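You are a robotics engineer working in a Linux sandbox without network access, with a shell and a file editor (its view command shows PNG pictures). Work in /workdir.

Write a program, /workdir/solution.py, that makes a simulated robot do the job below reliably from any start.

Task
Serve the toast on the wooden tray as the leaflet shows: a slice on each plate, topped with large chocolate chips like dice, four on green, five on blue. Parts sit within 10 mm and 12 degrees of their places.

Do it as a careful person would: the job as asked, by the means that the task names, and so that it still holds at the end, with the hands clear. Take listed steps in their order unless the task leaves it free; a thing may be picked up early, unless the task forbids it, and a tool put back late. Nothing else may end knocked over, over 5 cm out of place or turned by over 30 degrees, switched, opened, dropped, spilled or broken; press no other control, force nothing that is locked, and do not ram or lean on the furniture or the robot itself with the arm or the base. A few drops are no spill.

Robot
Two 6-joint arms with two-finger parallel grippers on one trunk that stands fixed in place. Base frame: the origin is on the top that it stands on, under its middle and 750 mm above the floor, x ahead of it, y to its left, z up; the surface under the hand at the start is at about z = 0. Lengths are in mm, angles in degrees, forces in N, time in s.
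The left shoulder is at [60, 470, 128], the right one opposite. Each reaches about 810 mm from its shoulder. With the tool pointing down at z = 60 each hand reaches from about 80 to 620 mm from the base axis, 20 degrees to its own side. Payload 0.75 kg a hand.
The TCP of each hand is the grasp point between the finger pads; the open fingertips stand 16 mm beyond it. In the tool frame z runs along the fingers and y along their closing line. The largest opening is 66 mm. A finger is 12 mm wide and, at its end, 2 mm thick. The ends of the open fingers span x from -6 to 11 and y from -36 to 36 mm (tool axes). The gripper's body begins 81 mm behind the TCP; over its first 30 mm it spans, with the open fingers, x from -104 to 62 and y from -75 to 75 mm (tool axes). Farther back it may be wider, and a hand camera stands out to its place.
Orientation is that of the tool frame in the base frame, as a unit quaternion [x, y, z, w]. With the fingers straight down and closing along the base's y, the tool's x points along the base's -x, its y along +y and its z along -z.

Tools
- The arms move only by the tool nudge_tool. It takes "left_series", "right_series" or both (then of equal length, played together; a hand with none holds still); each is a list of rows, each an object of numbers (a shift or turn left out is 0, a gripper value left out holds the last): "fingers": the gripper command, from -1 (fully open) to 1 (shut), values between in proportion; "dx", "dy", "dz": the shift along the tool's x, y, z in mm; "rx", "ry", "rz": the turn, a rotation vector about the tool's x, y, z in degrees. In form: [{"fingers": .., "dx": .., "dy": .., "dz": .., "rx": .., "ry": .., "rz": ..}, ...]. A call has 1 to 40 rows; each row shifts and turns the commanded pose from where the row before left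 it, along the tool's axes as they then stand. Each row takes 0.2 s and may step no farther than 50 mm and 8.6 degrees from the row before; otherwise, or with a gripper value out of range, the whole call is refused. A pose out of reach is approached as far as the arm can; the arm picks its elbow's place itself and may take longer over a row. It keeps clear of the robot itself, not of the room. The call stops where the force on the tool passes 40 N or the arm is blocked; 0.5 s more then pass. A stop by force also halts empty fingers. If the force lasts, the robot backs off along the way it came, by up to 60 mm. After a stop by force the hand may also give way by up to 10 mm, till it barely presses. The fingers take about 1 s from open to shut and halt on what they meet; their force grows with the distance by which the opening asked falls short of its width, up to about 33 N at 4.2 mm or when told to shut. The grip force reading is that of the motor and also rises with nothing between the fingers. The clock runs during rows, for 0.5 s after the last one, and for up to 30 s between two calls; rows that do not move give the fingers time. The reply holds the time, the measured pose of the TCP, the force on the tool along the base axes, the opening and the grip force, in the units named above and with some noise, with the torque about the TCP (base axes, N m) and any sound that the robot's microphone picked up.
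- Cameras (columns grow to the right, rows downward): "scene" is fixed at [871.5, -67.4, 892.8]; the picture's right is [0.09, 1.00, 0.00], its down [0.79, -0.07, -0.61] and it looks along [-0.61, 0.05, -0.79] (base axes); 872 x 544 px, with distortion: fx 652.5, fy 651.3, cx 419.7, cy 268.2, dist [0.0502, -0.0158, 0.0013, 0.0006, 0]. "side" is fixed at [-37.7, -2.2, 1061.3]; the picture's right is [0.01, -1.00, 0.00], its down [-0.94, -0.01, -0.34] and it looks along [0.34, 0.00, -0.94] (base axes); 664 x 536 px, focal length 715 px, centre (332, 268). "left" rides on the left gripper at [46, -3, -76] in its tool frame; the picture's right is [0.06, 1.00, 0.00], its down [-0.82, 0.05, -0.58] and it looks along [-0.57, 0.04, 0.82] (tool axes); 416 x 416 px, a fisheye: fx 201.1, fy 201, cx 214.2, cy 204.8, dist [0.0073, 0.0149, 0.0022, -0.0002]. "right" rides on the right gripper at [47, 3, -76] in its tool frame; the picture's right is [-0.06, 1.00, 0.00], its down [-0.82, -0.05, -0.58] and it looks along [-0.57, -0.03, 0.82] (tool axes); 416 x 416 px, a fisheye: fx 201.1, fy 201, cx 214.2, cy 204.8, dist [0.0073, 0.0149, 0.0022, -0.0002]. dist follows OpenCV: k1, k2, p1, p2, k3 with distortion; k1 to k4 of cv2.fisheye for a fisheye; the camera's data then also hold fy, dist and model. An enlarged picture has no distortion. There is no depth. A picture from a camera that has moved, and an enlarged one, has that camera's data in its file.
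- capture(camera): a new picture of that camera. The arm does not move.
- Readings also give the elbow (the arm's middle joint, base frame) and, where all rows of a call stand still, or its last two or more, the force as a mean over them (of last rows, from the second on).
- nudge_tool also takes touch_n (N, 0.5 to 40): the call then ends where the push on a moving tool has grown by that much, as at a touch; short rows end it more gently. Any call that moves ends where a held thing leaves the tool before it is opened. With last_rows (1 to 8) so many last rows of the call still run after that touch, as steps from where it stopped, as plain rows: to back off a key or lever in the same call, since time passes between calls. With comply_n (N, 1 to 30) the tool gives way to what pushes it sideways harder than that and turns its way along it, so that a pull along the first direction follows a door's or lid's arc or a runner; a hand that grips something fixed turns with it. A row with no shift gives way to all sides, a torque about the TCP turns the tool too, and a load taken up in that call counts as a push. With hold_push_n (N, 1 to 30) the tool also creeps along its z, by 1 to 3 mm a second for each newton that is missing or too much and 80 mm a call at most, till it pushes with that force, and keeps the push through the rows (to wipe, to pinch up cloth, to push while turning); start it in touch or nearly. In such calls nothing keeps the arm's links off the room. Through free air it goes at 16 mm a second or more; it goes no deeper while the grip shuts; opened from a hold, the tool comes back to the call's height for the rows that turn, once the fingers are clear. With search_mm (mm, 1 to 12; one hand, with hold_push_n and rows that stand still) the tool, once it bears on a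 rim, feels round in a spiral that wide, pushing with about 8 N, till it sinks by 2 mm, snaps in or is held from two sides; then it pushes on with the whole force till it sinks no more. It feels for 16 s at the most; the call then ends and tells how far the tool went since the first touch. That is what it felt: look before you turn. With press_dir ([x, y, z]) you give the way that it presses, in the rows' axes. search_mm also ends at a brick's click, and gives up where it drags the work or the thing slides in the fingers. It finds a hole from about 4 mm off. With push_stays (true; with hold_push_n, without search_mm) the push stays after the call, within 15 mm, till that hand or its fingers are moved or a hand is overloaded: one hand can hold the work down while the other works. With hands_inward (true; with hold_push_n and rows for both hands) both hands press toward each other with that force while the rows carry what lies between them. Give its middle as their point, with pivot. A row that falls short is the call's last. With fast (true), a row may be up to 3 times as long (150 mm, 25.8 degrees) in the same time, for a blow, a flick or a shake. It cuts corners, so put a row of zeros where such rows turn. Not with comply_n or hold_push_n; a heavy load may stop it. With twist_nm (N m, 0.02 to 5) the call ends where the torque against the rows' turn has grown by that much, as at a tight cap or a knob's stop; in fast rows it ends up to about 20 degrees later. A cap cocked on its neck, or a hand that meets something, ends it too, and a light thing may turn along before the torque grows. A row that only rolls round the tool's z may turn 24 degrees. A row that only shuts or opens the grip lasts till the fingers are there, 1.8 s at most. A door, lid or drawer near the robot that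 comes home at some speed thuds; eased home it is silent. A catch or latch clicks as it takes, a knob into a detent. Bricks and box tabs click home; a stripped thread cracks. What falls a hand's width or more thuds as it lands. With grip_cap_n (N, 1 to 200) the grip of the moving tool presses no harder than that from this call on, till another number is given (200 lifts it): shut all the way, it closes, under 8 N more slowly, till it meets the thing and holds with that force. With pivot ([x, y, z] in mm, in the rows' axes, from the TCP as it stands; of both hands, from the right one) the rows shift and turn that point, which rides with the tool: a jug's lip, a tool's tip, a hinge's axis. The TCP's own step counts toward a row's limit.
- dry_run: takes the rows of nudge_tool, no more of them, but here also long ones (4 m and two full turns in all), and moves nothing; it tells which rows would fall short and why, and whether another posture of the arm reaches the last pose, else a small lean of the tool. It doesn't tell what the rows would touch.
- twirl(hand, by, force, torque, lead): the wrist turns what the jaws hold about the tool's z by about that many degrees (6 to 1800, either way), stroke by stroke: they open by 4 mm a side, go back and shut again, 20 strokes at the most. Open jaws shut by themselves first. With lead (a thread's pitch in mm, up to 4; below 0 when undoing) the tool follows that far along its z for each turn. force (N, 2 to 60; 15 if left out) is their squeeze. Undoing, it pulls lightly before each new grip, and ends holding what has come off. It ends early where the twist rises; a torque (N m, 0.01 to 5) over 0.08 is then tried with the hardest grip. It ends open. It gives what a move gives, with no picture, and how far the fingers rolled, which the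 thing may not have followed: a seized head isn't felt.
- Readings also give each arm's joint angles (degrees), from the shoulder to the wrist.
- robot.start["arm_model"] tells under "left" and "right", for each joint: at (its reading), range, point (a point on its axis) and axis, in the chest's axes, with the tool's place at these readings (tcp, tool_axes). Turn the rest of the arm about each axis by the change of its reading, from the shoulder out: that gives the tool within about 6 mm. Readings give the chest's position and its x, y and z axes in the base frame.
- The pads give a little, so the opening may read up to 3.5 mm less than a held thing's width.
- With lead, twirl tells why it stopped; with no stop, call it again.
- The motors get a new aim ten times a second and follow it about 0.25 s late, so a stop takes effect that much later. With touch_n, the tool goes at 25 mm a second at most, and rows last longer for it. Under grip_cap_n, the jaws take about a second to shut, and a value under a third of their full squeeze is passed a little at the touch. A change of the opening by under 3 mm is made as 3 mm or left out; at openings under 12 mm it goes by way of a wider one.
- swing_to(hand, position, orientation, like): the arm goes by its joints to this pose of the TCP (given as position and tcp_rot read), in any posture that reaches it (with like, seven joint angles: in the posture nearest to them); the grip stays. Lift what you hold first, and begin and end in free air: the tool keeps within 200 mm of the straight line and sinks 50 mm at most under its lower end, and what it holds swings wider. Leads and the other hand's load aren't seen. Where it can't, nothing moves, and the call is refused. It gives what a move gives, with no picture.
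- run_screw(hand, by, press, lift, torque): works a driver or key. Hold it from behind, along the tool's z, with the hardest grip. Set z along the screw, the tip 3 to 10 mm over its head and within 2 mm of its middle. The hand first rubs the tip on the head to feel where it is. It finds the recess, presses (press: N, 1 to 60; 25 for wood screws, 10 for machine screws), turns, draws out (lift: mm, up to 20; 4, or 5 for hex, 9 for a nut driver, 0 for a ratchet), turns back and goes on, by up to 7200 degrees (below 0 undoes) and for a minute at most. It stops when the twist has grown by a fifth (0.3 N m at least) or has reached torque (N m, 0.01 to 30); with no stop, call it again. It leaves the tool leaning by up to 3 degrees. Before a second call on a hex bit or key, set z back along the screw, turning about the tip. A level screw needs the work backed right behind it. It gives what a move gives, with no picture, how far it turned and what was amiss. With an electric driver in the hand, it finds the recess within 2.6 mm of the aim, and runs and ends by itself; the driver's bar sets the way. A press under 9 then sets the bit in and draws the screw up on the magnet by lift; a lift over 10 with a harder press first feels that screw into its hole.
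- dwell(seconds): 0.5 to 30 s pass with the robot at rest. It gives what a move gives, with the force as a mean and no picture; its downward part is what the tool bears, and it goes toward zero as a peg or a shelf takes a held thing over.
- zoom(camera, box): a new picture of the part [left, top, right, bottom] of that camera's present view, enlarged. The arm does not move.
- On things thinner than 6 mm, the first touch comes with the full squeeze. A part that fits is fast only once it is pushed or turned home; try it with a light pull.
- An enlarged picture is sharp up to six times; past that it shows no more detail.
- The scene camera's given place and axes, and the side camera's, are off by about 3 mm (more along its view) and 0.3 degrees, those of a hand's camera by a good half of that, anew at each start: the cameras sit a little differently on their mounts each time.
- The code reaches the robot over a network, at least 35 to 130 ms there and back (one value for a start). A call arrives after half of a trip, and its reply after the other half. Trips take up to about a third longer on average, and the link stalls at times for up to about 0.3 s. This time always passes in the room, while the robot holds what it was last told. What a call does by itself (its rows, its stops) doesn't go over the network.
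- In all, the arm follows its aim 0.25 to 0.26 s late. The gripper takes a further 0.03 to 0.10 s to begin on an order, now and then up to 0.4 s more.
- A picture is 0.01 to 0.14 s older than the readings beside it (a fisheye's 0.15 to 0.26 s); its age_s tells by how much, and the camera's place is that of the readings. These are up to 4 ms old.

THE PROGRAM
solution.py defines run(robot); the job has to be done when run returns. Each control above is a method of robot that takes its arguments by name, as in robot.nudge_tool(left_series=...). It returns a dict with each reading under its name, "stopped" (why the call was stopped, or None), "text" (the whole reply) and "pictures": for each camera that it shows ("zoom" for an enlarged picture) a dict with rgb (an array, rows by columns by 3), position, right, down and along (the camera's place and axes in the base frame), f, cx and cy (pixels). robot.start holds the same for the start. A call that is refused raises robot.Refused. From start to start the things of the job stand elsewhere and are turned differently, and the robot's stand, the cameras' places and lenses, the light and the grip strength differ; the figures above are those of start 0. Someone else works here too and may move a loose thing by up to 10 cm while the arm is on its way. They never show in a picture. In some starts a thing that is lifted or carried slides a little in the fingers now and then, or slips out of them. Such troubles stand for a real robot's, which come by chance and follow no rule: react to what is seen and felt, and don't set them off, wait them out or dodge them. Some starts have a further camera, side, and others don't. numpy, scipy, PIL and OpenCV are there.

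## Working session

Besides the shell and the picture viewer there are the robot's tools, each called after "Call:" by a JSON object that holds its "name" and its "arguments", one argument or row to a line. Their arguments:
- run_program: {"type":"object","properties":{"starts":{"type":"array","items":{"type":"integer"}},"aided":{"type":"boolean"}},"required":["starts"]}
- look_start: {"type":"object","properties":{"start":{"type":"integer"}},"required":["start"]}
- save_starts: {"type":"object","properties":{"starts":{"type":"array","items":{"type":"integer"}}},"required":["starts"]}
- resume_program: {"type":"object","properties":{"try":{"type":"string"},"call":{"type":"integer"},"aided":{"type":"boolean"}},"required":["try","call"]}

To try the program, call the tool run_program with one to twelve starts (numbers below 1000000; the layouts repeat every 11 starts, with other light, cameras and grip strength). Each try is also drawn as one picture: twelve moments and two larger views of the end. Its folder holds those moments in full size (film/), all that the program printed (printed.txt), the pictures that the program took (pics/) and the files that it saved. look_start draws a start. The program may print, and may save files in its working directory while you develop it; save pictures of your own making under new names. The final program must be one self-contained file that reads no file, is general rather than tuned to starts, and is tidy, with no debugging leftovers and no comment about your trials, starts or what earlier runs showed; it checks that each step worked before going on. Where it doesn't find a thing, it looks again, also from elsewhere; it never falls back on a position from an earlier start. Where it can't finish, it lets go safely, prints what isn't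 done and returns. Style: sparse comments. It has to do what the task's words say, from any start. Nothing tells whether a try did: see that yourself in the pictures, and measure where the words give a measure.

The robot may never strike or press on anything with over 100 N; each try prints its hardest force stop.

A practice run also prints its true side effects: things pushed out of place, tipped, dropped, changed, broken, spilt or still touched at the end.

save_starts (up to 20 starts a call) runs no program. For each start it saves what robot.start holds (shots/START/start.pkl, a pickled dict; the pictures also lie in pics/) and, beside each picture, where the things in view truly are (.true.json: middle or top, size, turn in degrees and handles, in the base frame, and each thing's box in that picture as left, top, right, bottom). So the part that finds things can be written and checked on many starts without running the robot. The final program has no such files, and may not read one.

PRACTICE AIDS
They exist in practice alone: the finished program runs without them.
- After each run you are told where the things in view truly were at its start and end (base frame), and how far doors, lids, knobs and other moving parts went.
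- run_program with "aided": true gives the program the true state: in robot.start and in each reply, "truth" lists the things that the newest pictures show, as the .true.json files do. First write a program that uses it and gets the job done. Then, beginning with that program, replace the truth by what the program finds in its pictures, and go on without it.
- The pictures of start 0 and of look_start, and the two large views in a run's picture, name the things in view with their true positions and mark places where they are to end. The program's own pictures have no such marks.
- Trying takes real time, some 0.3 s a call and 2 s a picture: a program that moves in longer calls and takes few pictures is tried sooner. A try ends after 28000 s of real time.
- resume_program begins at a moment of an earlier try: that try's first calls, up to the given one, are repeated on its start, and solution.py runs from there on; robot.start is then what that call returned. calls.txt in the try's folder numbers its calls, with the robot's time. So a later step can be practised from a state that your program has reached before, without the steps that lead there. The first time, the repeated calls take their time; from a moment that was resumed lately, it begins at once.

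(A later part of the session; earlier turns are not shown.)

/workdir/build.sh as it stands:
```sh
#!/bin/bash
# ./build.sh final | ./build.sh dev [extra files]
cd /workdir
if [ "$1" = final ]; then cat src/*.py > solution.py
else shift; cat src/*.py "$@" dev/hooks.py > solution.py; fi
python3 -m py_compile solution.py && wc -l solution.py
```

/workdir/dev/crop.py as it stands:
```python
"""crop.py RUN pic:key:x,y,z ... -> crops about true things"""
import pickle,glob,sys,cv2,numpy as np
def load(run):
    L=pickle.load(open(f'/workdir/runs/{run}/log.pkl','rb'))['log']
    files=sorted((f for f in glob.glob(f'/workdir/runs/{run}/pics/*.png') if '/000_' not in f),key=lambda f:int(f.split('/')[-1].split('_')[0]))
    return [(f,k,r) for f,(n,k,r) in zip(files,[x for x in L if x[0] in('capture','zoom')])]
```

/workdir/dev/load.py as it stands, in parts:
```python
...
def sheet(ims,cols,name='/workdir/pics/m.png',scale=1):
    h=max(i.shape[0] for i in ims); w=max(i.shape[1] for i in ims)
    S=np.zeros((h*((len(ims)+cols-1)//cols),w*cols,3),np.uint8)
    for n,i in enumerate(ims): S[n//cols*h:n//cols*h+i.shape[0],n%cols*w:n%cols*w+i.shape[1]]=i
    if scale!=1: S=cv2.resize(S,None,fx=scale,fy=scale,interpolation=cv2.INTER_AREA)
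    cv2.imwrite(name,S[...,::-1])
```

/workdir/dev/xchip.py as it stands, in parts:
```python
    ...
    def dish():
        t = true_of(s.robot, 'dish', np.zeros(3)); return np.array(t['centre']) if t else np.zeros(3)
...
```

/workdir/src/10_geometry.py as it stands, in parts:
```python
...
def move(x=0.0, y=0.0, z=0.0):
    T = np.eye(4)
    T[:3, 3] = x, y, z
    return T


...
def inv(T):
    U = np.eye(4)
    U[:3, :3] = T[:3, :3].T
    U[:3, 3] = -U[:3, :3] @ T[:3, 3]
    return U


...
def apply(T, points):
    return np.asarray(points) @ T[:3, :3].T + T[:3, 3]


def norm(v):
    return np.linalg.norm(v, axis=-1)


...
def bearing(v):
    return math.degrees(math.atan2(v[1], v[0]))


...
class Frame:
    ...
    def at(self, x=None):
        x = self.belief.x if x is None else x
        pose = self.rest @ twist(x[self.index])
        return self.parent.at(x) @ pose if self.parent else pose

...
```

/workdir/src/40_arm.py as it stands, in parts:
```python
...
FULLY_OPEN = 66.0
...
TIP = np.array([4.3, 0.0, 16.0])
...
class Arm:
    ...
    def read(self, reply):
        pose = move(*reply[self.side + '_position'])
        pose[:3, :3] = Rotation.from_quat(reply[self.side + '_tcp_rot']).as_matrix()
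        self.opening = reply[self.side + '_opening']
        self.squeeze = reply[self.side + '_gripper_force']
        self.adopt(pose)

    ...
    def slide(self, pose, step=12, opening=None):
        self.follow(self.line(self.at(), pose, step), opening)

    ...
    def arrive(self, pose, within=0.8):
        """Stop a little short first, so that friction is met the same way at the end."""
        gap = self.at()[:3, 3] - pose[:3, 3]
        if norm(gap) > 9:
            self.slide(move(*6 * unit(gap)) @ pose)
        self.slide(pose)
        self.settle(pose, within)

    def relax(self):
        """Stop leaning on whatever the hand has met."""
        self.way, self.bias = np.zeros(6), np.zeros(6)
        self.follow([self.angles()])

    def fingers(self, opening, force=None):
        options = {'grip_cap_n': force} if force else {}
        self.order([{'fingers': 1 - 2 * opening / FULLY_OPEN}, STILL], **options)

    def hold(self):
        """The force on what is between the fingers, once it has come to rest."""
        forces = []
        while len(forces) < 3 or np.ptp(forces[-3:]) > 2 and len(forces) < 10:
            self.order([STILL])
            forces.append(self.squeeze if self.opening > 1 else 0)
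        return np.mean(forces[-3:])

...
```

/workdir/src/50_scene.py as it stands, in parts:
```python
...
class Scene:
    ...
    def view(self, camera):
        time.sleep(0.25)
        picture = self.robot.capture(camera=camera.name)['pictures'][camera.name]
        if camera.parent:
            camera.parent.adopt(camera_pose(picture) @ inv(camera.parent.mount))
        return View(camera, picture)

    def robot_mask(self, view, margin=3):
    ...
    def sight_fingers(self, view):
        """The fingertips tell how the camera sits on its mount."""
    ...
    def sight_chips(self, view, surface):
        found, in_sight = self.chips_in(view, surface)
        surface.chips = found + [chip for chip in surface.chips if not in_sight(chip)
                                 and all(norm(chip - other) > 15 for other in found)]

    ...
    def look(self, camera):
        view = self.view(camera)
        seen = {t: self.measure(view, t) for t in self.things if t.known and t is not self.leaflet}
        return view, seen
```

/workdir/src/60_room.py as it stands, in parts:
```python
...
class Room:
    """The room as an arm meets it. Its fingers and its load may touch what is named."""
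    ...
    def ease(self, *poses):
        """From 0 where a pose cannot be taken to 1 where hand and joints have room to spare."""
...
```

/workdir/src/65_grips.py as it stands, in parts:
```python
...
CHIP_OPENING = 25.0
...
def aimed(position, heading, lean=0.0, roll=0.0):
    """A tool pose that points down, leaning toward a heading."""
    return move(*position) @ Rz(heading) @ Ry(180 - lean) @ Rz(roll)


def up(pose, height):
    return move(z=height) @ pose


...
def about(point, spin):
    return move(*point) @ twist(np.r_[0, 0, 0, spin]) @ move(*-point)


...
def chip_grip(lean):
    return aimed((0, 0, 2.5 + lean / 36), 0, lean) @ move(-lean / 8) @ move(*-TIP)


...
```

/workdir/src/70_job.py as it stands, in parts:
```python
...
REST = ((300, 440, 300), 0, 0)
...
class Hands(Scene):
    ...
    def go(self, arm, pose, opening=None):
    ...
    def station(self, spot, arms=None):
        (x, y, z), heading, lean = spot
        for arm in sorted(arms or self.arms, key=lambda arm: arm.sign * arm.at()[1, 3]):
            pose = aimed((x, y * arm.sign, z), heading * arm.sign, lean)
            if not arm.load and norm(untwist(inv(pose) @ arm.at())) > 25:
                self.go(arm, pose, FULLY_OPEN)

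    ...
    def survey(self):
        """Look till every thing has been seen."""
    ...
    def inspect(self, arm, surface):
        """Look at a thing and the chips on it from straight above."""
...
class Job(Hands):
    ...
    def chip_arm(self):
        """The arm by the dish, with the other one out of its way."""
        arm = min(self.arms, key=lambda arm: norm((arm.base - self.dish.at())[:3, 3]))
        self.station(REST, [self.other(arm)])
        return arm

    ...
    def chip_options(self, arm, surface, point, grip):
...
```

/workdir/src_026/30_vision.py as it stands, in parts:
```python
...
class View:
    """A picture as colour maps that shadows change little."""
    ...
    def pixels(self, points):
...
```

View /workdir/pics/m.png

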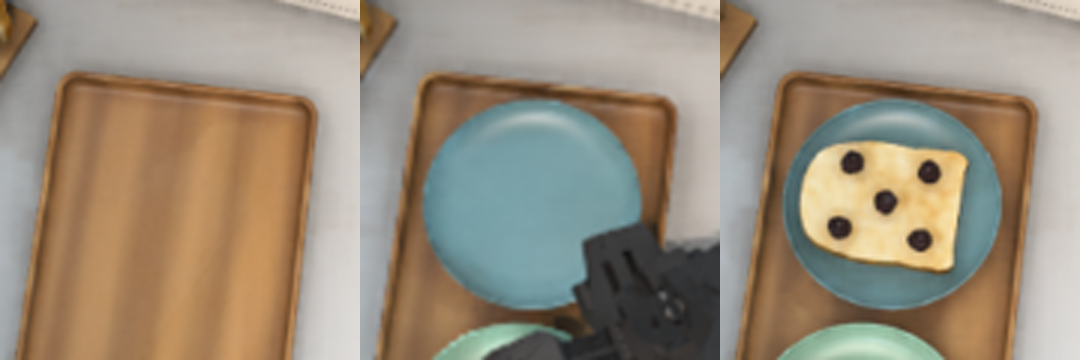

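```bash
cd /workdir && python3 - <<'EOF'
exec(open('/workdir/dev/crop.py').read())
P=load('029_start26'); print([t for t in P[120][2]['truth'] if 'chip' in t['name'] and t['tilt']>50][0]); 
EOF
```

```text
{'name': 'large chocolate chip', 'centre': [378.0, -45.0, 34.0], 'size': [17.0, 16.0, 11.0], 'yaw': -97.0, 'tilt': 128, 'foot_top_z': [21.0, 46.0]}
```

```bash
cd /workdir && cat > dev/xdrop.py <<'EOF'

import pickle
def run(robot):
    j = Job(robot); JJ.append(j)
    for arm in j.arms: j.sight_fingers(j.view(arm.camera))
    j.survey(); j.station(REST); arm = j.chip_arm(); rng = np.random.default_rng(int(j.dish.at()[0, 3])); data = []
    def shot(tag, zooms=()):
        v, _ = j.look(arm.camera); j.sight_chips(v, j.dish)
        data.append(dict(tag=tag, pic=v.lens, cam=arm.camera.at(), dish=j.dish.at(), truth=robot.truth, chips=list(j.dish.chips), mask=j.robot_mask(v), white=arm.camera.white, zooms=[]))
        for c in zooms:
            u = v.pixels(apply(inv(arm.camera.at()) @ j.dish.at(), [c + [0, 0, 4]]))[0].round()
            if (abs(u - 208) < 170).all(): data[-1]['zooms'].append(robot.zoom(camera=arm.side, box=[int(u[0] - 35), int(u[1] - 35), int(u[0] + 35), int(u[1] + 35)])['pictures']['zoom'])
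        pickle.dump(data, open('chips.pkl', 'wb'))
    j.inspect(arm, j.dish); todo = list(j.dish.chips); shot('top')
    for n, chip in enumerate(todo[:8]):
        o = max((o for lean in (0, 12) for o in j.chip_options(arm, j.dish, chip, chip_grip(lean))), key=lambda o: o.ease)
        j.go(arm, o.before, CHIP_OPENING); shot('hover', [chip] * (n == 0))
        chip = min(j.dish.chips, key=lambda c: norm(c - chip)); foot = move(*apply(j.dish.at(), chip)); G = up(foot @ o.terms, -2.5)
        arm.arrive(up(G, 12), 1.2); arm.slide(up(G, 5)); arm.fingers(20); s = ''
        for d in (-2, 0, 2, 4, 6, 8):
            arm.slide(up(G, -d)); F = robot.last[arm.side + '_wrist_force'][2]; s += f' {(arm.at() - G)[2, 3]:.1f}({F:.1f})'
            if F > 7: break
        arm.relax(); s += f" R {(arm.at() - G)[2, 3]:.1f}({robot.last[arm.side + '_wrist_force'][2]:.1f})"
        arm.fingers(0, 6); arm.hold(); print(s, arm.opening)
        arm.slide(up(arm.at(), 25)); T = about(apply(arm.at(), TIP), -arm.at()[:3, 1] * 0) @ up(arm.at(), 40 + 10 * (n % 3))
        arm.slide(T); arm.fingers(30, 200)
    m = j.dish.at()[:3, 3]; h = bearing(m - arm.base[:3, 3]); room = Room(j, arm, FULLY_OPEN)
    for dh, lean in ((0, 10), (0, 35), (90, 0), (-90, 0), (90, 30), (-90, 30)):
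        P = aimed(m, h + dh, lean) @ move(-25, 0, -75)
        if room.ease(P): j.go(arm, P, FULLY_OPEN); shot('after')
    print([t['tilt'] for t in robot.truth if 'chip' in t['name']])
JJ = []
EOF
./build.sh dev dev/xdrop.py
```

```text
1831 solution.py
```

Call:
{"name": "run_program", "arguments": {
  "starts": [20,23],
  "aided": true
}}

```text
start 20: the program ran to its end; ended at 302 s after 175 calls; force stops 0; side effects: none; picture: runs/030_start20/film.png
truly, at the start (base frame, mm): wooden tray middle [242.0, 9.0, 9.0], turned 90.0 degrees; green plate middle [222.0, 350.0, 10.0], turned -117.0 degrees; toast slice middle [372.0, 300.0, 67.0], turned -85.0 degrees; large chocolate chip middle [403.0, -388.0, 10.0], turned -70.0 degrees; large chocolate chip middle [426.0, -354.0, 10.0], turned -23.0 degrees; large chocolate chip middle [413.0, -315.0, 10.0], turned 24.0 degrees; large chocolate chip middle [375.0, -301.0, 10.0], turned 71.0 degrees; blue plate middle [62.0, -269.0, 10.0], turned 97.0 degrees; toast slice middle [424.0, 304.0, 67.0], turned -85.0 degrees; large chocolate chip middle [340.0, -322.0, 10.0], turned 118.0 degrees; large chocolate chip middle [334.0, -362.0, 10.0], turned 165.0 degrees; large chocolate chip middle [362.0, -392.0, 10.0], turned -148.0 degrees; large chocolate chip middle [395.0, -353.0, 10.0], turned -101.0 degrees; large chocolate chip middle [363.0, -343.0, 10.0], turned -54.0 degrees; wide yellow dish middle [379.0, -348.0, 16.0], turned -70.0 degrees; wooden toast stand middle [398.0, 302.0, 28.0], turned -85.0 degrees
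truly, at the end (base frame, mm): wooden tray middle [242.0, 9.0, 9.0], turned 90.0 degrees; green plate middle [222.0, 350.0, 10.0], turned -117.0 degrees; toast slice middle [372.0, 300.0, 67.0], turned -85.0 degrees; large chocolate chip middle [348.0, -339.0, 9.0], turned 3.0 degrees; large chocolate chip middle [446.0, -347.0, 10.0], turned -24.0 degrees; large chocolate chip middle [403.0, -314.0, 10.0], turned -174.0 degrees; large chocolate chip middle [377.0, -314.0, 9.0], turned -67.0 degrees; blue plate middle [62.0, -269.0, 10.0], turned 97.0 degrees; toast slice middle [424.0, 304.0, 67.0], turned -85.0 degrees; large chocolate chip middle [355.0, -299.0, 10.0], turned 100.0 degrees; large chocolate chip middle [345.0, -352.0, 10.0], turned 140.0 degrees; large chocolate chip middle [389.0, -396.0, 10.0], turned -67.0 degrees; large chocolate chip middle [367.0, -291.0, 10.0], turned 76.0 degrees; large chocolate chip middle [385.0, -286.0, 9.0], turned 100.0 degrees; wide yellow dish middle [401.0, -340.0, 16.0], turned -71.0 degrees; wooden toast stand middle [398.0, 302.0, 28.0], turned -85.0 degrees
 1.8(1.3) 1.2(4.6) 0.4(15.8) R 0.9(5.1) 15.0
 1.5(2.4) 1.4(4.7) 1.0(17.0) R 1.5(1.2) 14.6
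 1.8(2.4) 1.6(10.7) R 1.8(2.3) 16.0
SOUND 75 heard: thud
 1.1(1.1) 0.8(6.9) 0.7(12.8) R 0.9(7.1) 15.0
 3.0(1.5) 1.3(3.1) 0.9(11.6) R 1.3(1.5) 16.2
 2.1(1.7) 1.5(7.5) R 1.8(0.6) 15.5
 2.2(0.2) 1.4(5.7) 1.2(12.7) R 1.7(4.6) 15.8
 1.4(1.8) 1.2(8.6) R 1.4(3.6) 16.2
[126, 0, 123, 126, 124, 0, 127, 0, 130]
calls 175 pics 26 time 301.3

start 23: the program ran to its end; ended at 254 s after 188 calls; force stops 0; side effects: none; picture: runs/030_start23/film.png
truly, at the start (base frame, mm): wooden tray middle [281.0, 12.0, 9.0], turned 83.0 degrees; green plate middle [158.0, 305.0, 10.0], turned 86.0 degrees; toast slice middle [351.0, 328.0, 67.0], turned -94.0 degrees; large chocolate chip middle [567.0, -281.0, 10.0], turned -52.0 degrees; large chocolate chip middle [578.0, -242.0, 10.0], turned -5.0 degrees; large chocolate chip middle [553.0, -209.0, 10.0], turned 42.0 degrees; large chocolate chip middle [512.0, -208.0, 10.0], turned 89.0 degrees; blue plate middle [148.0, -307.0, 10.0], turned -19.0 degrees; toast slice middle [403.0, 325.0, 67.0], turned -94.0 degrees; large chocolate chip middle [486.0, -239.0, 10.0], turned 136.0 degrees; large chocolate chip middle [494.0, -279.0, 10.0], turned -177.0 degrees; large chocolate chip middle [530.0, -298.0, 10.0], turned -130.0 degrees; large chocolate chip middle [548.0, -251.0, 10.0], turned -83.0 degrees; large chocolate chip middle [514.0, -251.0, 10.0], turned -36.0 degrees; leaflet middle [569.0, 142.0, 133.0], turned -92.0 degrees; wide yellow dish middle [531.0, -251.0, 16.0], turned -52.0 degrees
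truly, at the end (base frame, mm): wooden tray middle [281.0, 12.0, 9.0], turned 83.0 degrees; green plate middle [158.0, 305.0, 10.0], turned 86.0 degrees; toast slice middle [351.0, 328.0, 67.0], turned -94.0 degrees; large chocolate chip middle [538.0, -296.0, 10.0], turned 103.0 degrees; large chocolate chip middle [588.0, -237.0, 10.0], turned -4.0 degrees; large chocolate chip middle [568.0, -208.0, 10.0], turned 43.0 degrees; large chocolate chip middle [534.0, -197.0, 10.0], turned 138.0 degrees; blue plate middle [148.0, -307.0, 10.0], turned -19.0 degrees; toast slice middle [403.0, 325.0, 67.0], turned -94.0 degrees; large chocolate chip middle [494.0, -234.0, 10.0], turned -76.0 degrees; large chocolate chip middle [486.0, -260.0, 10.0], turned -101.0 degrees; large chocolate chip middle [504.0, -247.0, 10.0], turned -164.0 degrees; large chocolate chip middle [583.0, -215.0, 10.0], turned -26.0 degrees; large chocolate chip middle [521.0, -252.0, 10.0], turned -25.0 degrees; wide yellow dish middle [542.0, -246.0, 16.0], turned -51.0 degrees; wooden toast stand middle [377.0, 326.0, 28.0], turned -94.0 degrees
 1.6(2.2) 0.8(2.1) 0.4(9.1) R 0.7(2.6) 16.0
 3.0(0.1) 0.7(4.4) 0.5(10.1) R 1.1(-0.9) 16.2
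 2.6(1.1) 1.0(2.8) 0.9(5.1) 0.8(11.0) R 1.2(3.4) 14.8
SOUND 80 heard: thud
 2.4(1.9) 1.0(0.5) 0.7(6.1) 0.5(10.5) R 0.8(4.9) 16.0
 1.2(-0.8) 0.9(4.4) 0.6(10.3) R 0.9(3.1) 14.8
 2.4(1.2) 0.5(4.8) 0.4(5.5) 0.3(9.9) R 0.6(3.1) 15.4
 10.1(13.7) R 10.6(4.5) 0.0
 1.8(1.5) 0.9(5.0) 0.7(8.7) R 1.0(3.5) 16.2
[124, 0, 0, 0, 0, 0, 0, 0, 0]
calls 188 pics 27 time 254.1
```

```bash
cd /workdir
cat > dev/chipdata.py <<'EOF'
exec(open('/workdir/dev/load.py').read())
class Cam:
    def __init__(s,d): s.white=d['white']; s.T=d['cam']; s.parent=None
    def at(s): return s.T
def shots(run):
    for d in pickle.load(open(f'/workdir/runs/{run}/chips.pkl','rb')):
        d['view']=View(Cam(d),d['pic']); td=[t for t in d['truth'] if 'dish' in t['name']]
        off=d['dish'][:3,3]-np.array(td[0]['centre'])*[1,1,0] if td else np.zeros(3)
        d['true']=[dict(t,p=t['centre']+off) for t in d['truth'] if 'chip' in t['name']]
        yield d
EOF
python3 - <<'EOF'
exec(open('/workdir/dev/chipdata.py').read())
D=list(shots('030_start20')); ims=[]
z=[d for d in D if d['zooms']][0]['zooms'][0]; print(z['rgb'].shape,{k:v for k,v in z.items() if k!='rgb'})
A=[d for d in D if d['tag']=='after']; print(len(A))
for d in A[:3]:
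    u=d['view'].pixels(apply(inv(d['cam']),[d['dish'][:3,3]]))[0]
    c=cv2.resize(cv2.getRectSubPix(np.ascontiguousarray(d['pic']['rgb']),(200,200),tuple(u)),None,fx=2,fy=2,interpolation=cv2.INTER_CUBIC)
    for t in d['true']:
        q=(d['view'].pixels(apply(inv(d['cam']),[t['p']]))[0]-u+100)*2
        if t['tilt']>50: cv2.putText(c,'T',(int(q[0])+20,int(q[1])-15),0,.5,(0,0,255),2)
    ims.append(c)
ims.append(cv2.resize(z['rgb'],(400,400),interpolation=cv2.INTER_AREA)); sheet(ims,4)
EOF
```

```text
(416, 416, 3) {'position': array([ 372. , -408.5,  134.8]), 'right': array([-0.8, -0.6, -0. ]), 'down': array([-0.4,  0.5,  0.8]), 'along': array([-0.5,  0.6, -0.7]), 'f': 999.3, 'cx': 226.1, 'cy': 626.3, 'age_s': 0.241}
5
```

View /workdir/pics/m.png

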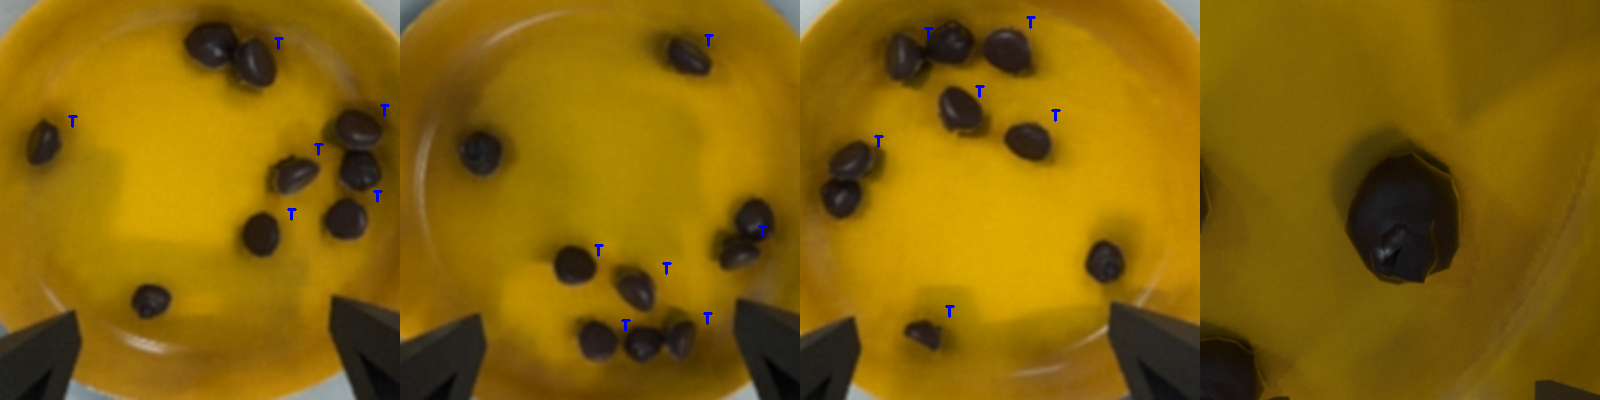

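```bash
cd /workdir && cat build.sh && wc -l src/*.py dev/*.py && cat src/10_geometry.py src/20_things.py
```

```text
#!/bin/bash
# ./build.sh final | ./build.sh dev [extra files]
cd /workdir
if [ "$1" = final ]; then cat src/*.py > solution.py
else shift; cat src/*.py "$@" dev/hooks.py > solution.py; fi
python3 -m py_compile solution.py && wc -l solution.py
   180 src/10_geometry.py
   158 src/20_things.py
   256 src/30_vision.py
   212 src/40_arm.py
   184 src/50_scene.py
   111 src/60_room.py
    86 src/65_grips.py
   569 src/70_job.py
    14 dev/an1.py
    18 dev/an2.py
    28 dev/an3.py
     8 dev/an4.py
    32 dev/base.py
     9 dev/calls.py
    10 dev/chipdata.py
    22 dev/chk0.py
    10 dev/col.py
     6 dev/crop.py
     7 dev/ed.py
    15 dev/fr.py
    43 dev/hooks.py
    22 dev/kin.py
    35 dev/load.py
    17 dev/m1.py
    19 dev/mock.py
    16 dev/moves.py
    52 dev/replay.py
    45 dev/shape.py
     9 dev/slips.py
    16 dev/t1.py
    23 dev/t2.py
    32 dev/t3.py
    12 dev/t4.py
    13 dev/t5.py
    71 dev/talk.py
    98 dev/vis.py
     2 dev/wd.py
    63 dev/x1.py
    30 dev/x2.py
    22 dev/x3.py
    25 dev/x4.py
    11 dev/x5.py
    31 dev/x6.py
    40 dev/x7.py
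    43 dev/x8.py
    21 dev/xchip.py
    32 dev/xdrop.py
    21 dev/xplate.py
  2799 total
"""Serve toast on the tray: two plates, a slice on each, and chocolate chips like dice.

Poses are 4x4 matrices; lengths are in mm and angles in degrees.
"""
import collections
import contextlib
import functools
import itertools
import math
import time

import cv2
import numpy as np
from scipy.spatial.transform import Rotation


class Trouble(Exception):
    """A step did not work."""


# Geometry

def move(x=0.0, y=0.0, z=0.0):
    T = np.eye(4)
    T[:3, 3] = x, y, z
    return T


def turn(i, j, angle):
    T = np.eye(4)
    T[i, i] = T[j, j] = math.cos(math.radians(angle))
    T[j, i] = math.sin(math.radians(angle))
    T[i, j] = -T[j, i]
    return T


def Rx(angle):
    return turn(1, 2, angle)


def Ry(angle):
    return turn(2, 0, angle)


def Rz(angle):
    return turn(0, 1, angle)


def inv(T):
    U = np.eye(4)
    U[:3, :3] = T[:3, :3].T
    U[:3, 3] = -U[:3, :3] @ T[:3, 3]
    return U


def twist(v):
    T = move(*v[:3])
    T[:3, :3] = cv2.Rodrigues(np.radians(v[3:6]))[0]
    return T


def untwist(T):
    return np.r_[T[:3, 3], Rotation.from_matrix(T[:3, :3]).as_rotvec(degrees=True)]


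def apply(T, points):
    return np.asarray(points) @ T[:3, :3].T + T[:3, 3]


def norm(v):
    return np.linalg.norm(v, axis=-1)


def unit(v):
    return v / (norm(v)[..., None] + 1e-12)


def at_most(length, v):
    return unit(v) * min(length, norm(v))


def bearing(v):
    return math.degrees(math.atan2(v[1], v[0]))


def tilt(T):
    return math.degrees(math.acos(min(1.0, max(-1.0, T[2, 2]))))


def wrap(angle):
    return (angle + 180) % 360 - 180


def ring(radius, z, count=72):
    a = (np.arange(count) + 0.5) * 2 * np.pi / count
    return np.c_[radius * np.cos(a), radius * np.sin(a), np.full(count, z)]


def rounded(half_x, half_y, radius, z):
    points = ring(radius, z, 32)
    return points + np.sign(points) * [half_x - radius, half_y - radius, 0]


def grid(xs, ys, zs):
    return np.stack(np.meshgrid(xs, ys, zs, indexing='ij'), -1).reshape(-1, 3).astype(float)


def linearise(function, x, states):
    value = function(x)
    slope = np.zeros((len(value), len(x)))
    for i in states:
        y = x.copy()
        y[i] += 0.01
        slope[:, i] = (function(y) - value) / 0.01
    return value, slope


class Belief:
    """One Gaussian over the errors of the arms, the cameras and the things' places."""

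    def __init__(self):
        self.x = np.zeros(0)
        self.P = np.zeros((0, 0))

    def add(self, sigma):
        index = len(self.x) + np.arange(len(sigma))
        self.x = np.pad(self.x, (0, len(sigma)))
        self.P = np.pad(self.P, (0, len(sigma)))
        self.loosen(index, sigma)
        return index

    def loosen(self, index, sigma):
        self.P[index, index] += np.square(sigma)

    def fade(self, index, keep, sigma):
        self.x[index] *= keep
        self.P[index] *= keep
        self.P[:, index] *= keep
        self.loosen(index, np.multiply(sigma, math.sqrt(1 - keep ** 2)))

    def spread(self, miss, states):
        value, slope = linearise(miss, self.x, states)
        return value, slope @ self.P @ slope.T

    def surprise(self, miss, states, weight):
        value, spread = self.spread(miss, states)
        return value @ np.linalg.solve(np.eye(len(value)) + weight @ spread, weight @ value)

    def fuse(self, miss, states, weight):
        x = self.x
        for _ in range(3):
            value, slope = linearise(miss, x, states)
            cross = self.P @ slope.T
            gain = cross @ np.linalg.solve(np.eye(len(value)) + weight @ slope @ cross, weight)
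            x = self.x - gain @ (value + slope @ (self.x - x))
        self.x = x
        self.P -= gain @ cross.T
        self.P = (self.P + self.P.T) / 2


class Frame:
    """An uncertain pose that rides on a parent: the room (None), an arm or another frame."""

    def __init__(self, belief, pose, sigma, parent=None):
        self.belief = belief
        self.index = belief.add(np.zeros(6))
        self.put(pose, sigma, parent)

    def put(self, pose, sigma, parent=None):
        self.parent = parent
        self.rest = inv(parent.at()) @ pose if parent else pose
        self.belief.fade(self.index, 0, sigma)

    def at(self, x=None):
        x = self.belief.x if x is None else x
        pose = self.rest @ twist(x[self.index])
        return self.parent.at(x) @ pose if self.parent else pose

    def states(self):
        return set(self.index) | (self.parent.states() if self.parent else set())


# The things

TRAY_FLOOR = 5.0
PLATE_RADIUS = 75.0
PLATE_RIM = 17.0
SLICE_ON_PLATE = 18.0
SLICE_THICKNESS = 12.0
SLICE_SIDE = np.array([(0, 57.4), (16, 55.3), (27, 49.6), (34.5, 42), (39, 30), (42.5, 10),
                       (43, -43), (42, -49), (37.5, -52.6)])
SLICE_OUTLINE = np.vstack([SLICE_SIDE, SLICE_SIDE[:0:-1] * [-1, 1]])
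SLICE_IN_RACK = [move(x, 0, 64.6) @ Rz(90) @ Rx(90) for x in (-26, 26)]
BOARD = Rz(-90) @ Rx(60)
# Strips across the leaflet: how far up, from where and to where.
BOARD_PRINTED = [(42, 62, 192), (92, 62, 192), (62, -85, 35), (92, -80, 40), (195, -190, -112)]
BOARD_BLANK = [(15, -90, 205), (125, -90, 50), (125, -205, -145), (150, -205, 95),
               (240, -205, 205)]

# The leaflet's plan: plates along the tray, chips about a slice's middle.
PLATE_PLACES = {'green': -81.0, 'blue': 81.0}
CORNERS = [(-24, 27), (24, 27), (-24, -27), (24, -27)]
CHIP_PLACES = {'green': CORNERS, 'blue': [(0, 0)] + CORNERS}

RESTING = np.array([1, 1, 0, 0, 0, 0.5])
LEVEL = np.array([0, 0, 0.3, 0.15, 0.15, 0])
ASKEW = np.array([0, 0, 6, 5, 5, 0])


def solid(pose, half, radius=0.0):
    """A box about the pose whose upright edges are rounded."""
    return pose, np.array(half, float), radius


def disc(radius, z):
    points = grid(np.arange(-radius, radius + 1, 5), np.arange(-radius, radius + 1, 5), [z])
    return points[norm(points[:, :2]) <= radius]


def within(outline, point):
    return cv2.pointPolygonTest(cv2.convexHull(np.float32(outline[:, :2])), point[:2], False) > 0


class Thing(Frame):
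    hulls = ()
    solids = ()
    marks = None
    yaws = (0,)
    symmetric = False
    colour = 'wood'
    rank = 0
    floor = 0.0
    lies_on = ()
    play = LEVEL + 10 * RESTING

    def __init__(self, belief, name):
        super().__init__(belief, np.eye(4), np.zeros(6))
        self.name = name
        self.known = self.handled = False
        self.hues = []
        self.chips = []

    def shapes(self):
        return self.hulls

    def template(self):
        """Groups of points that show the thing's colour (1) or do not (-1)."""
        return [(self.marks, 1)]

    def corners(self, pose):
        return apply(pose, self.hulls[0][::3])

    def held(self):
        return isinstance(self.parent, Arm)


class Tray(Thing):
    hulls = [np.vstack([rounded(172.5, 92.5, 15, 15.5), rounded(169.5, 89.5, 12, 0)])]
    solids = [solid(move(0, y, 8.5), (172.5, 3.5, 8.5)) for y in (-89, 89)]
    solids += [solid(move(x, 0, 8.5), (3.5, 92.5, 8.5)) for x in (-169, 169)]
    marks = grid(np.arange(-170, 171, 5), np.arange(-90, 91, 5), [10])
    yaws = range(-88, 90, 4)
    floor = TRAY_FLOOR


class Plate(Thing):
    hulls = [np.vstack([ring(PLATE_RADIUS, 17.5), ring(50, 0)])]
    solids = [solid(move(z=9.5), (75, 75, 9.5), 75)]
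    marks = disc(75, 15)
    symmetric = True
    colour = 'glaze'
    rank = 1
    floor = 6.0
    lies_on = (Tray,)
    play = np.array([10, 10, 1, 1, 1, 0])


class Dish(Thing):
    hulls = [np.vstack([ring(82, 30), ring(68, 3)])]
    solids = [solid(move(z=15.5), (83, 83, 15.5), 83)]
    marks = disc(80, 25)
    symmetric = True
    colour = 'yellow'
    rank = 1
    floor = 4.2
    play = LEVEL + [10, 10, 0, 0, 0, 0]


class Slice(Thing):
    hulls = [np.array([(x, y, z) for x, y in SLICE_OUTLINE for z in (-5.5, 5.5)])]
    solids = [solid(move(y=2.4), (43, 55, 6), 6)]
    marks = np.array([point for point in disc(70, 5) if within(SLICE_OUTLINE, point)])
    yaws = range(0, 360, 10)
    colour = 'toast'
    rank = 2
    floor = SLICE_THICKNESS / 2
    lies_on = (Tray, Plate)
    play = np.array([8, 8, 2, 3, 3, 6])


class Chip(Thing):
    hulls = [np.vstack([ring(8.5, 0, 12), ring(3, 11, 6)])]


class Table(Thing):
    hulls = [grid((-50, 680), (-560, 560), [0])]
    rank = -1


class Rack(Thing):
    hulls = [grid((-50, 50), (-50, 50), (0, 12))]
    solids = [solid(move(z=27.5), (50, 50, 27.5))]
    yaws = range(-90, 90, 6)
    rank = 3
    slices = ()

    def filled(self):
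        return [s for s in self.slices if s.parent is self]

    def shapes(self):
        return self.hulls + [apply(s.rest, s.hulls[0]) for s in self.filled()]

    def template(self):
        faces = Slice.marks[Slice.marks[:, 1] % 25 == 0] * [1, 1, 0]
        base = grid(range(-45, 46, 10), range(-45, 46, 10), [10])
        return [(np.vstack([base] + [apply(s.rest, faces) for s in self.filled()]), 1)]


class Leaflet(Thing):
    hulls = [apply(BOARD, grid((-210, 210), (0, 305), (0, -3)))]
    solids = [solid(BOARD @ move(0, 152, -50), (210, 155, 50))]
    yaws = range(-15, 16, 3)
    colour = 'print'
    rank = 4

    def template(self):
        return [(apply(BOARD, [(u, v, 0) for v, a, b in strips for u in range(a, b, 5)]), sign)
                for strips, sign in ((BOARD_PRINTED, 1), (BOARD_BLANK, -1))]
```

```bash
cd /workdir && cat src/30_vision.py
```

```text
# Pictures

def silhouette(points, step):
    """Points along the outline of a convex body as seen from the origin, and their tangents."""
    rays = unit(points)
    axis = unit(rays.mean(0))
    for _ in range(60):
        worst = np.argmin(rays @ axis)
        if rays[worst] @ axis > 0.15:
            break
        axis = unit(axis + 0.1 * rays[worst])
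    across = unit(np.cross(axis, np.eye(3)[np.argmin(abs(axis))]))
    flat = np.c_[rays @ across, rays @ np.cross(axis, across)]
    flat /= np.maximum(rays @ axis, 0.02)[:, None]
    order = cv2.convexHull(np.float32(1000 * flat), returnPoints=False)[:, 0]
    corners = points[np.r_[order, order[0]]]
    sides = np.diff(corners, axis=0)
    ends = np.r_[0, np.cumsum(norm(sides))]
    along = np.arange(step / 2, ends[-1], step)
    side = np.searchsorted(ends, along) - 1
    tangents = unit(sides)[side]
    return corners[side] + tangents * (along - ends[side])[:, None], tangents


def sample(image, pixels):
    pixels = np.float32(pixels)
    return cv2.remap(image, pixels[..., 0], pixels[..., 1], cv2.INTER_LINEAR)


def camera_pose(picture):
    u, _, v = np.linalg.svd(np.c_[picture['right'], picture['down'], picture['along']])
    pose = move(*picture['position'])
    pose[:3, :3] = u @ v
    return pose


class Camera(Frame):
    def __init__(self, belief, name, pose, sigma, arm=None):
        super().__init__(belief, pose, sigma, arm)
        self.name = name
        self.white = None


class View:
    """A picture as colour maps that shadows change little."""

    def __init__(self, camera, picture):
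        self.camera = camera
        self.lens = picture
        rgb = cv2.GaussianBlur(np.float32(picture['rgb']), (0, 0), 0.7)
        log = np.log(rgb + 8)
        green = log[..., 1] - (log[..., 0] + log[..., 2]) / 2
        warm = (log[..., 0] - log[..., 2]) / 2
        self.bright = rgb.max(2)
        if camera.white is None:
            table = (self.bright > 90) & (abs(green) < 0.1) & (abs(warm) < 0.25)
            camera.white = [np.median(c[table]) if table.any() else 0 for c in (green, warm)]
        self.green = green - np.float32(camera.white[0])
        self.warm = warm - np.float32(camera.white[1])
        self.glaze = self.green - np.maximum(self.warm, self.warm / 4)
        self.inside = np.zeros(self.bright.shape, np.uint8)
        self.inside[2:-2, 2:-2] = 1
        if picture.get('model') == 'fisheye':
            rows, columns = np.indices(self.bright.shape)
            far = np.hypot(columns - picture['cx'], rows - picture['cy']) > 1.07 * picture['f']
            self.inside[far] = 0

    def colour(self, name):
        """About 1 on a thing of that colour and 0 around it."""
        if name == 'glaze':
            return np.clip(self.glaze, -0.1, 0.2) / 0.1
        if name == 'yellow':
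            return np.clip(self.warm, 0, 0.7) / 0.5
        if name == 'toast':
            return np.clip(2 * self.warm - self.green, -0.3, 1.2) / 0.4
        if name == 'dark':
            return 1 - np.minimum(self.bright, 200) / 100
        return np.clip(self.warm, -0.1, 0.45) / 0.3

    def evidence(self, name):
        """From -1 where the colour is not that one to 1 where it is."""
        if name == 'glaze':
            level = (self.glaze - 0.05) / 0.04
        elif name == 'yellow':
            level = np.minimum((self.green - 0.11) / 0.05, (self.warm - 0.2) / 0.1)
        elif name == 'toast':
            level = (2 * self.warm - self.green - 0.12) / 0.12
        elif name == 'print':
            level = (cv2.morphologyEx(self.warm, cv2.MORPH_CLOSE, np.ones((9, 9))) - 0.21) / 0.07
        else:
            level = (self.warm - 0.17) / 0.08
        return np.clip(level, -1, 1)

    def pixels(self, points):
        lens = self.lens
        k = lens.get('dist')
        if lens.get('model') == 'fisheye':
            r = np.hypot(points[:, 0], points[:, 1]) + 1e-9
            t = np.arctan2(r, points[:, 2])
            t *= np.polyval([k[3], k[2], k[1], k[0], 1], t * t)
            flat = points[:, :2] * (t / r)[:, None]
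        else:
            flat = np.clip(points[:, :2] / np.maximum(points[:, 2:], 1), -5, 5)
            if k is not None:
                a, b = flat.T
                r = np.minimum(a * a + b * b, 2)
                gain = np.polyval([k[4], k[1], k[0], 1], r) + 2 * (k[2] * b + k[3] * a)
                flat = flat * gain[:, None] + r[:, None] * [k[3], k[2]]
        return flat * [lens['f'], lens.get('fy', lens['f'])] + [lens['cx'], lens['cy']]

    def cover(self, bodies, margin):
        """The pixels on convex bodies, which are given in the camera's frame."""
        mask = np.zeros_like(self.inside)
        for body in bodies:
            if unit(body)[:, 2].max() > 0.1:
                outline = np.int32(np.round(self.pixels(silhouette(body, 4)[0])))
                cv2.fillPoly(mask, [outline], 1)
                if margin:
                    cv2.polylines(mask, [outline], True, 1, 2 * margin)
        return mask

    def outline(self, hulls, pose):
        """Outline points in the thing's frame, with their pixels and outward normals."""
        bodies = [apply(pose, hull) for hull in hulls]
        parts = []
        for body in bodies:
            points, tangents = silhouette(body, 1.0)
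            pixels = self.pixels(points)
            steps = self.pixels(points + tangents) - pixels
            keep = np.diff(np.floor(np.cumsum(norm(steps)) / 3), prepend=0) > 0
            others = [other for other in bodies if other is not body]
            free = self.inside > self.cover(others, 2)
            keep &= sample(np.float32(free), pixels[None])[0] > 0.99
            parts.append((points[keep], pixels[keep], unit(steps[keep])[:, ::-1] * [1, -1]))
        points, pixels, normals = map(np.vstack, zip(*parts))
        return apply(inv(pose), points), pixels, normals


def find_edges(colour, usable, pixels, normals, reach):
    """How far along each normal the colour falls off; NaN where it does not."""
    offsets = np.arange(-reach - 4, reach + 4.1, 0.5)
    lines = pixels[:, None] + offsets[:, None] * normals[:, None]
    taps = np.arange(-6, 7)
    kernel = -np.sign(taps) if reach > 4 else -taps * np.exp(-taps ** 2 / 10)
    kernel = np.float32(kernel / kernel[kernel > 0].sum())[None]
    fall = cv2.filter2D(sample(colour, lines), -1, kernel, borderType=cv2.BORDER_REPLICATE)
    clear = cv2.erode(sample(usable, lines), np.ones((1, 9))) > 0.99
    score = np.minimum(fall, 1.5) * (1 - 0.3 * abs(offsets) / reach)
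    score[~clear | (abs(offsets) > reach)] = 0
    rows = np.arange(len(pixels))
    best = np.clip(score.argmax(1), 4, len(offsets) - 5)
    found = score[rows, best] > 0.35
    best += np.argmax([fall[rows, best + d] for d in range(-3, 4)], 0) - 3
    a, b, c = (fall[rows, best + d] for d in (-1, 0, 1))
    peak = offsets[best] + np.clip((a - c) / np.minimum(a - 2 * b + c, -1e-6), -2, 2) / 4
    return np.where(found, peak, np.nan), clear[:, len(offsets) // 2]


# Support is the share of the visible outline that edges bear out; count is its length in points.
Fit = collections.namedtuple('Fit', 'pose information support count')


def fit_outline(view, thing, pose, spread, usable):
    """Fit a thing's pose in the camera's frame to the edges in the picture."""
    hulls, colour = thing.shapes(), view.colour(thing.colour)
    prior = np.linalg.inv(spread)
    shift, reach = np.zeros(6), None
    for last in range(14, -1, -1):
        points, pixels, normals = view.outline(hulls, pose @ twist(shift))
        if len(points) < 12:
            return Fit(pose, None, 0.0, 0)

        def across(v):
            return ((view.pixels(apply(pose @ twist(v), points)) - pixels) * normals).sum(1)

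        slope = linearise(across, shift, range(6 - thing.symmetric))[1]
        if reach is None:
            sigma = np.sqrt(((slope @ spread) * slope).sum(1))
            reach = np.clip(np.round(2.5 * np.percentile(sigma, 80)), 5, 45)
        edges, visible = find_edges(colour, usable, pixels, normals, reach)
        found = ~np.isnan(edges)
        edges, slope = edges[found], slope[found]
        scale, step = max(reach / 4, 0.7), np.zeros(6)
        for width in (3, 2, 1.4, 1, 1):
            weight = 1 / (1 + ((edges - slope @ step) / (width * scale)) ** 2) ** 2
            weight /= scale ** 2 * max(2, weight.sum() / 60)
            information = slope.T @ (slope * weight[:, None])
            step = np.linalg.solve(information + prior, slope.T @ (weight * edges) - prior @ shift)
        shift = shift + step
        if reach <= 3 and (abs(slope @ step) < 0.5).all():
            break
        if last < 6 or (abs(slope @ step) < reach / 3).all():
            reach = max(3, np.floor(reach * 0.6))
    common = slope.T @ weight
    information -= np.outer(common, common) / (weight.sum() + 1 / 0.3 ** 2)
    size = norm(np.vstack(hulls)).max()
    floor = np.diag(np.square([0.3] * 3 + [np.degrees(0.4 / size)] * 3))
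    information = np.linalg.solve(np.eye(6) + information @ floor, information)
    support = (abs(edges - slope @ step) < 1.6).sum() / max(visible.sum(), 1)
    return Fit(pose @ twist(shift), information, support, visible.sum())


def search(thing, views, usable, near, reach):
    """The level pose within reach of another whose marks fit the views' colours best."""
    cell, rim, height = 5.0, 45, near[2, 3]
    spans = np.broadcast_to(reach, 2) + rim * cell
    xs, ys = (np.arange(c - span, c + span, cell) for c, span in zip(near[:2, 3], spans))
    plane = grid(xs, ys, [height])
    maps = [np.dstack([v.evidence(thing.colour) * u, u]) for v, u in zip(views, usable)]

    @functools.cache
    def layer(level):
        total = 0
        for view, image in zip(views, maps):
            points = apply(inv(view.camera.at()), plane + [0, 0, level])
            total = total + sample(image, view.pixels(points).reshape(len(xs), len(ys), 2))
        return total[..., 0] / np.maximum(total[..., 1], 1)

    def agreement(marks):
        cells, levels = np.int32(np.round(marks[:, :2] / cell)), np.round(marks[:, 2])
        size, total = abs(cells).max(), 0
        for level in np.unique(levels):
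            kernel = np.zeros((2 * size + 1,) * 2, np.float32)
            np.add.at(kernel, tuple(cells[levels == level].T + size), 1 / len(marks))
            total = total + cv2.filter2D(layer(level), -1, kernel)
        return total[rim:-rim, rim:-rim]

    best, pose = -np.inf, None
    for yaw in np.add(thing.yaws, bearing(near[:, 0])):
        score = np.min([sign * agreement(apply(Rz(yaw), m)) for m, sign in thing.template()], 0)
        if score.max() > best:
            i, j = np.unravel_index(score.argmax(), score.shape)
            best, pose = score.max(), move(xs[i + rim], ys[j + rim], height) @ Rz(yaw)
    return pose, best


def dark_spots(shade):
    """The middles of chip-sized dark spots in a map of log brightness with 1 mm cells."""
    shade = np.pad(shade, 14, 'edge')
    core = cv2.getStructuringElement(cv2.MORPH_ELLIPSE, (15, 15))
    inner = cv2.filter2D(shade, -1, core / core.sum())
    smooth = cv2.blur(shade, (3, 3))
    steps = np.int32(np.round(ring(13, 0, 12)[:, :2]))
    around = np.sort([np.roll(smooth, step, (0, 1)) for step in steps], 0)[3]
    darkest = inner == cv2.erode(inner, core)
    spots = []
    for cell in np.argwhere((darkest & (around - inner > 0.45))[14:-14, 14:-14]) + 14:
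        i, j = cell
        dark = shade[i - 11:i + 12, j - 11:j + 12] < (around[i, j] + inner[i, j]) / 2
        offsets = np.argwhere(dark) - 11
        spot = cell - 14 + offsets[norm(offsets) <= 11].mean(0)
        if all(norm(spot - other) > 10 for other in spots):
            spots.append(spot)
    return spots
```

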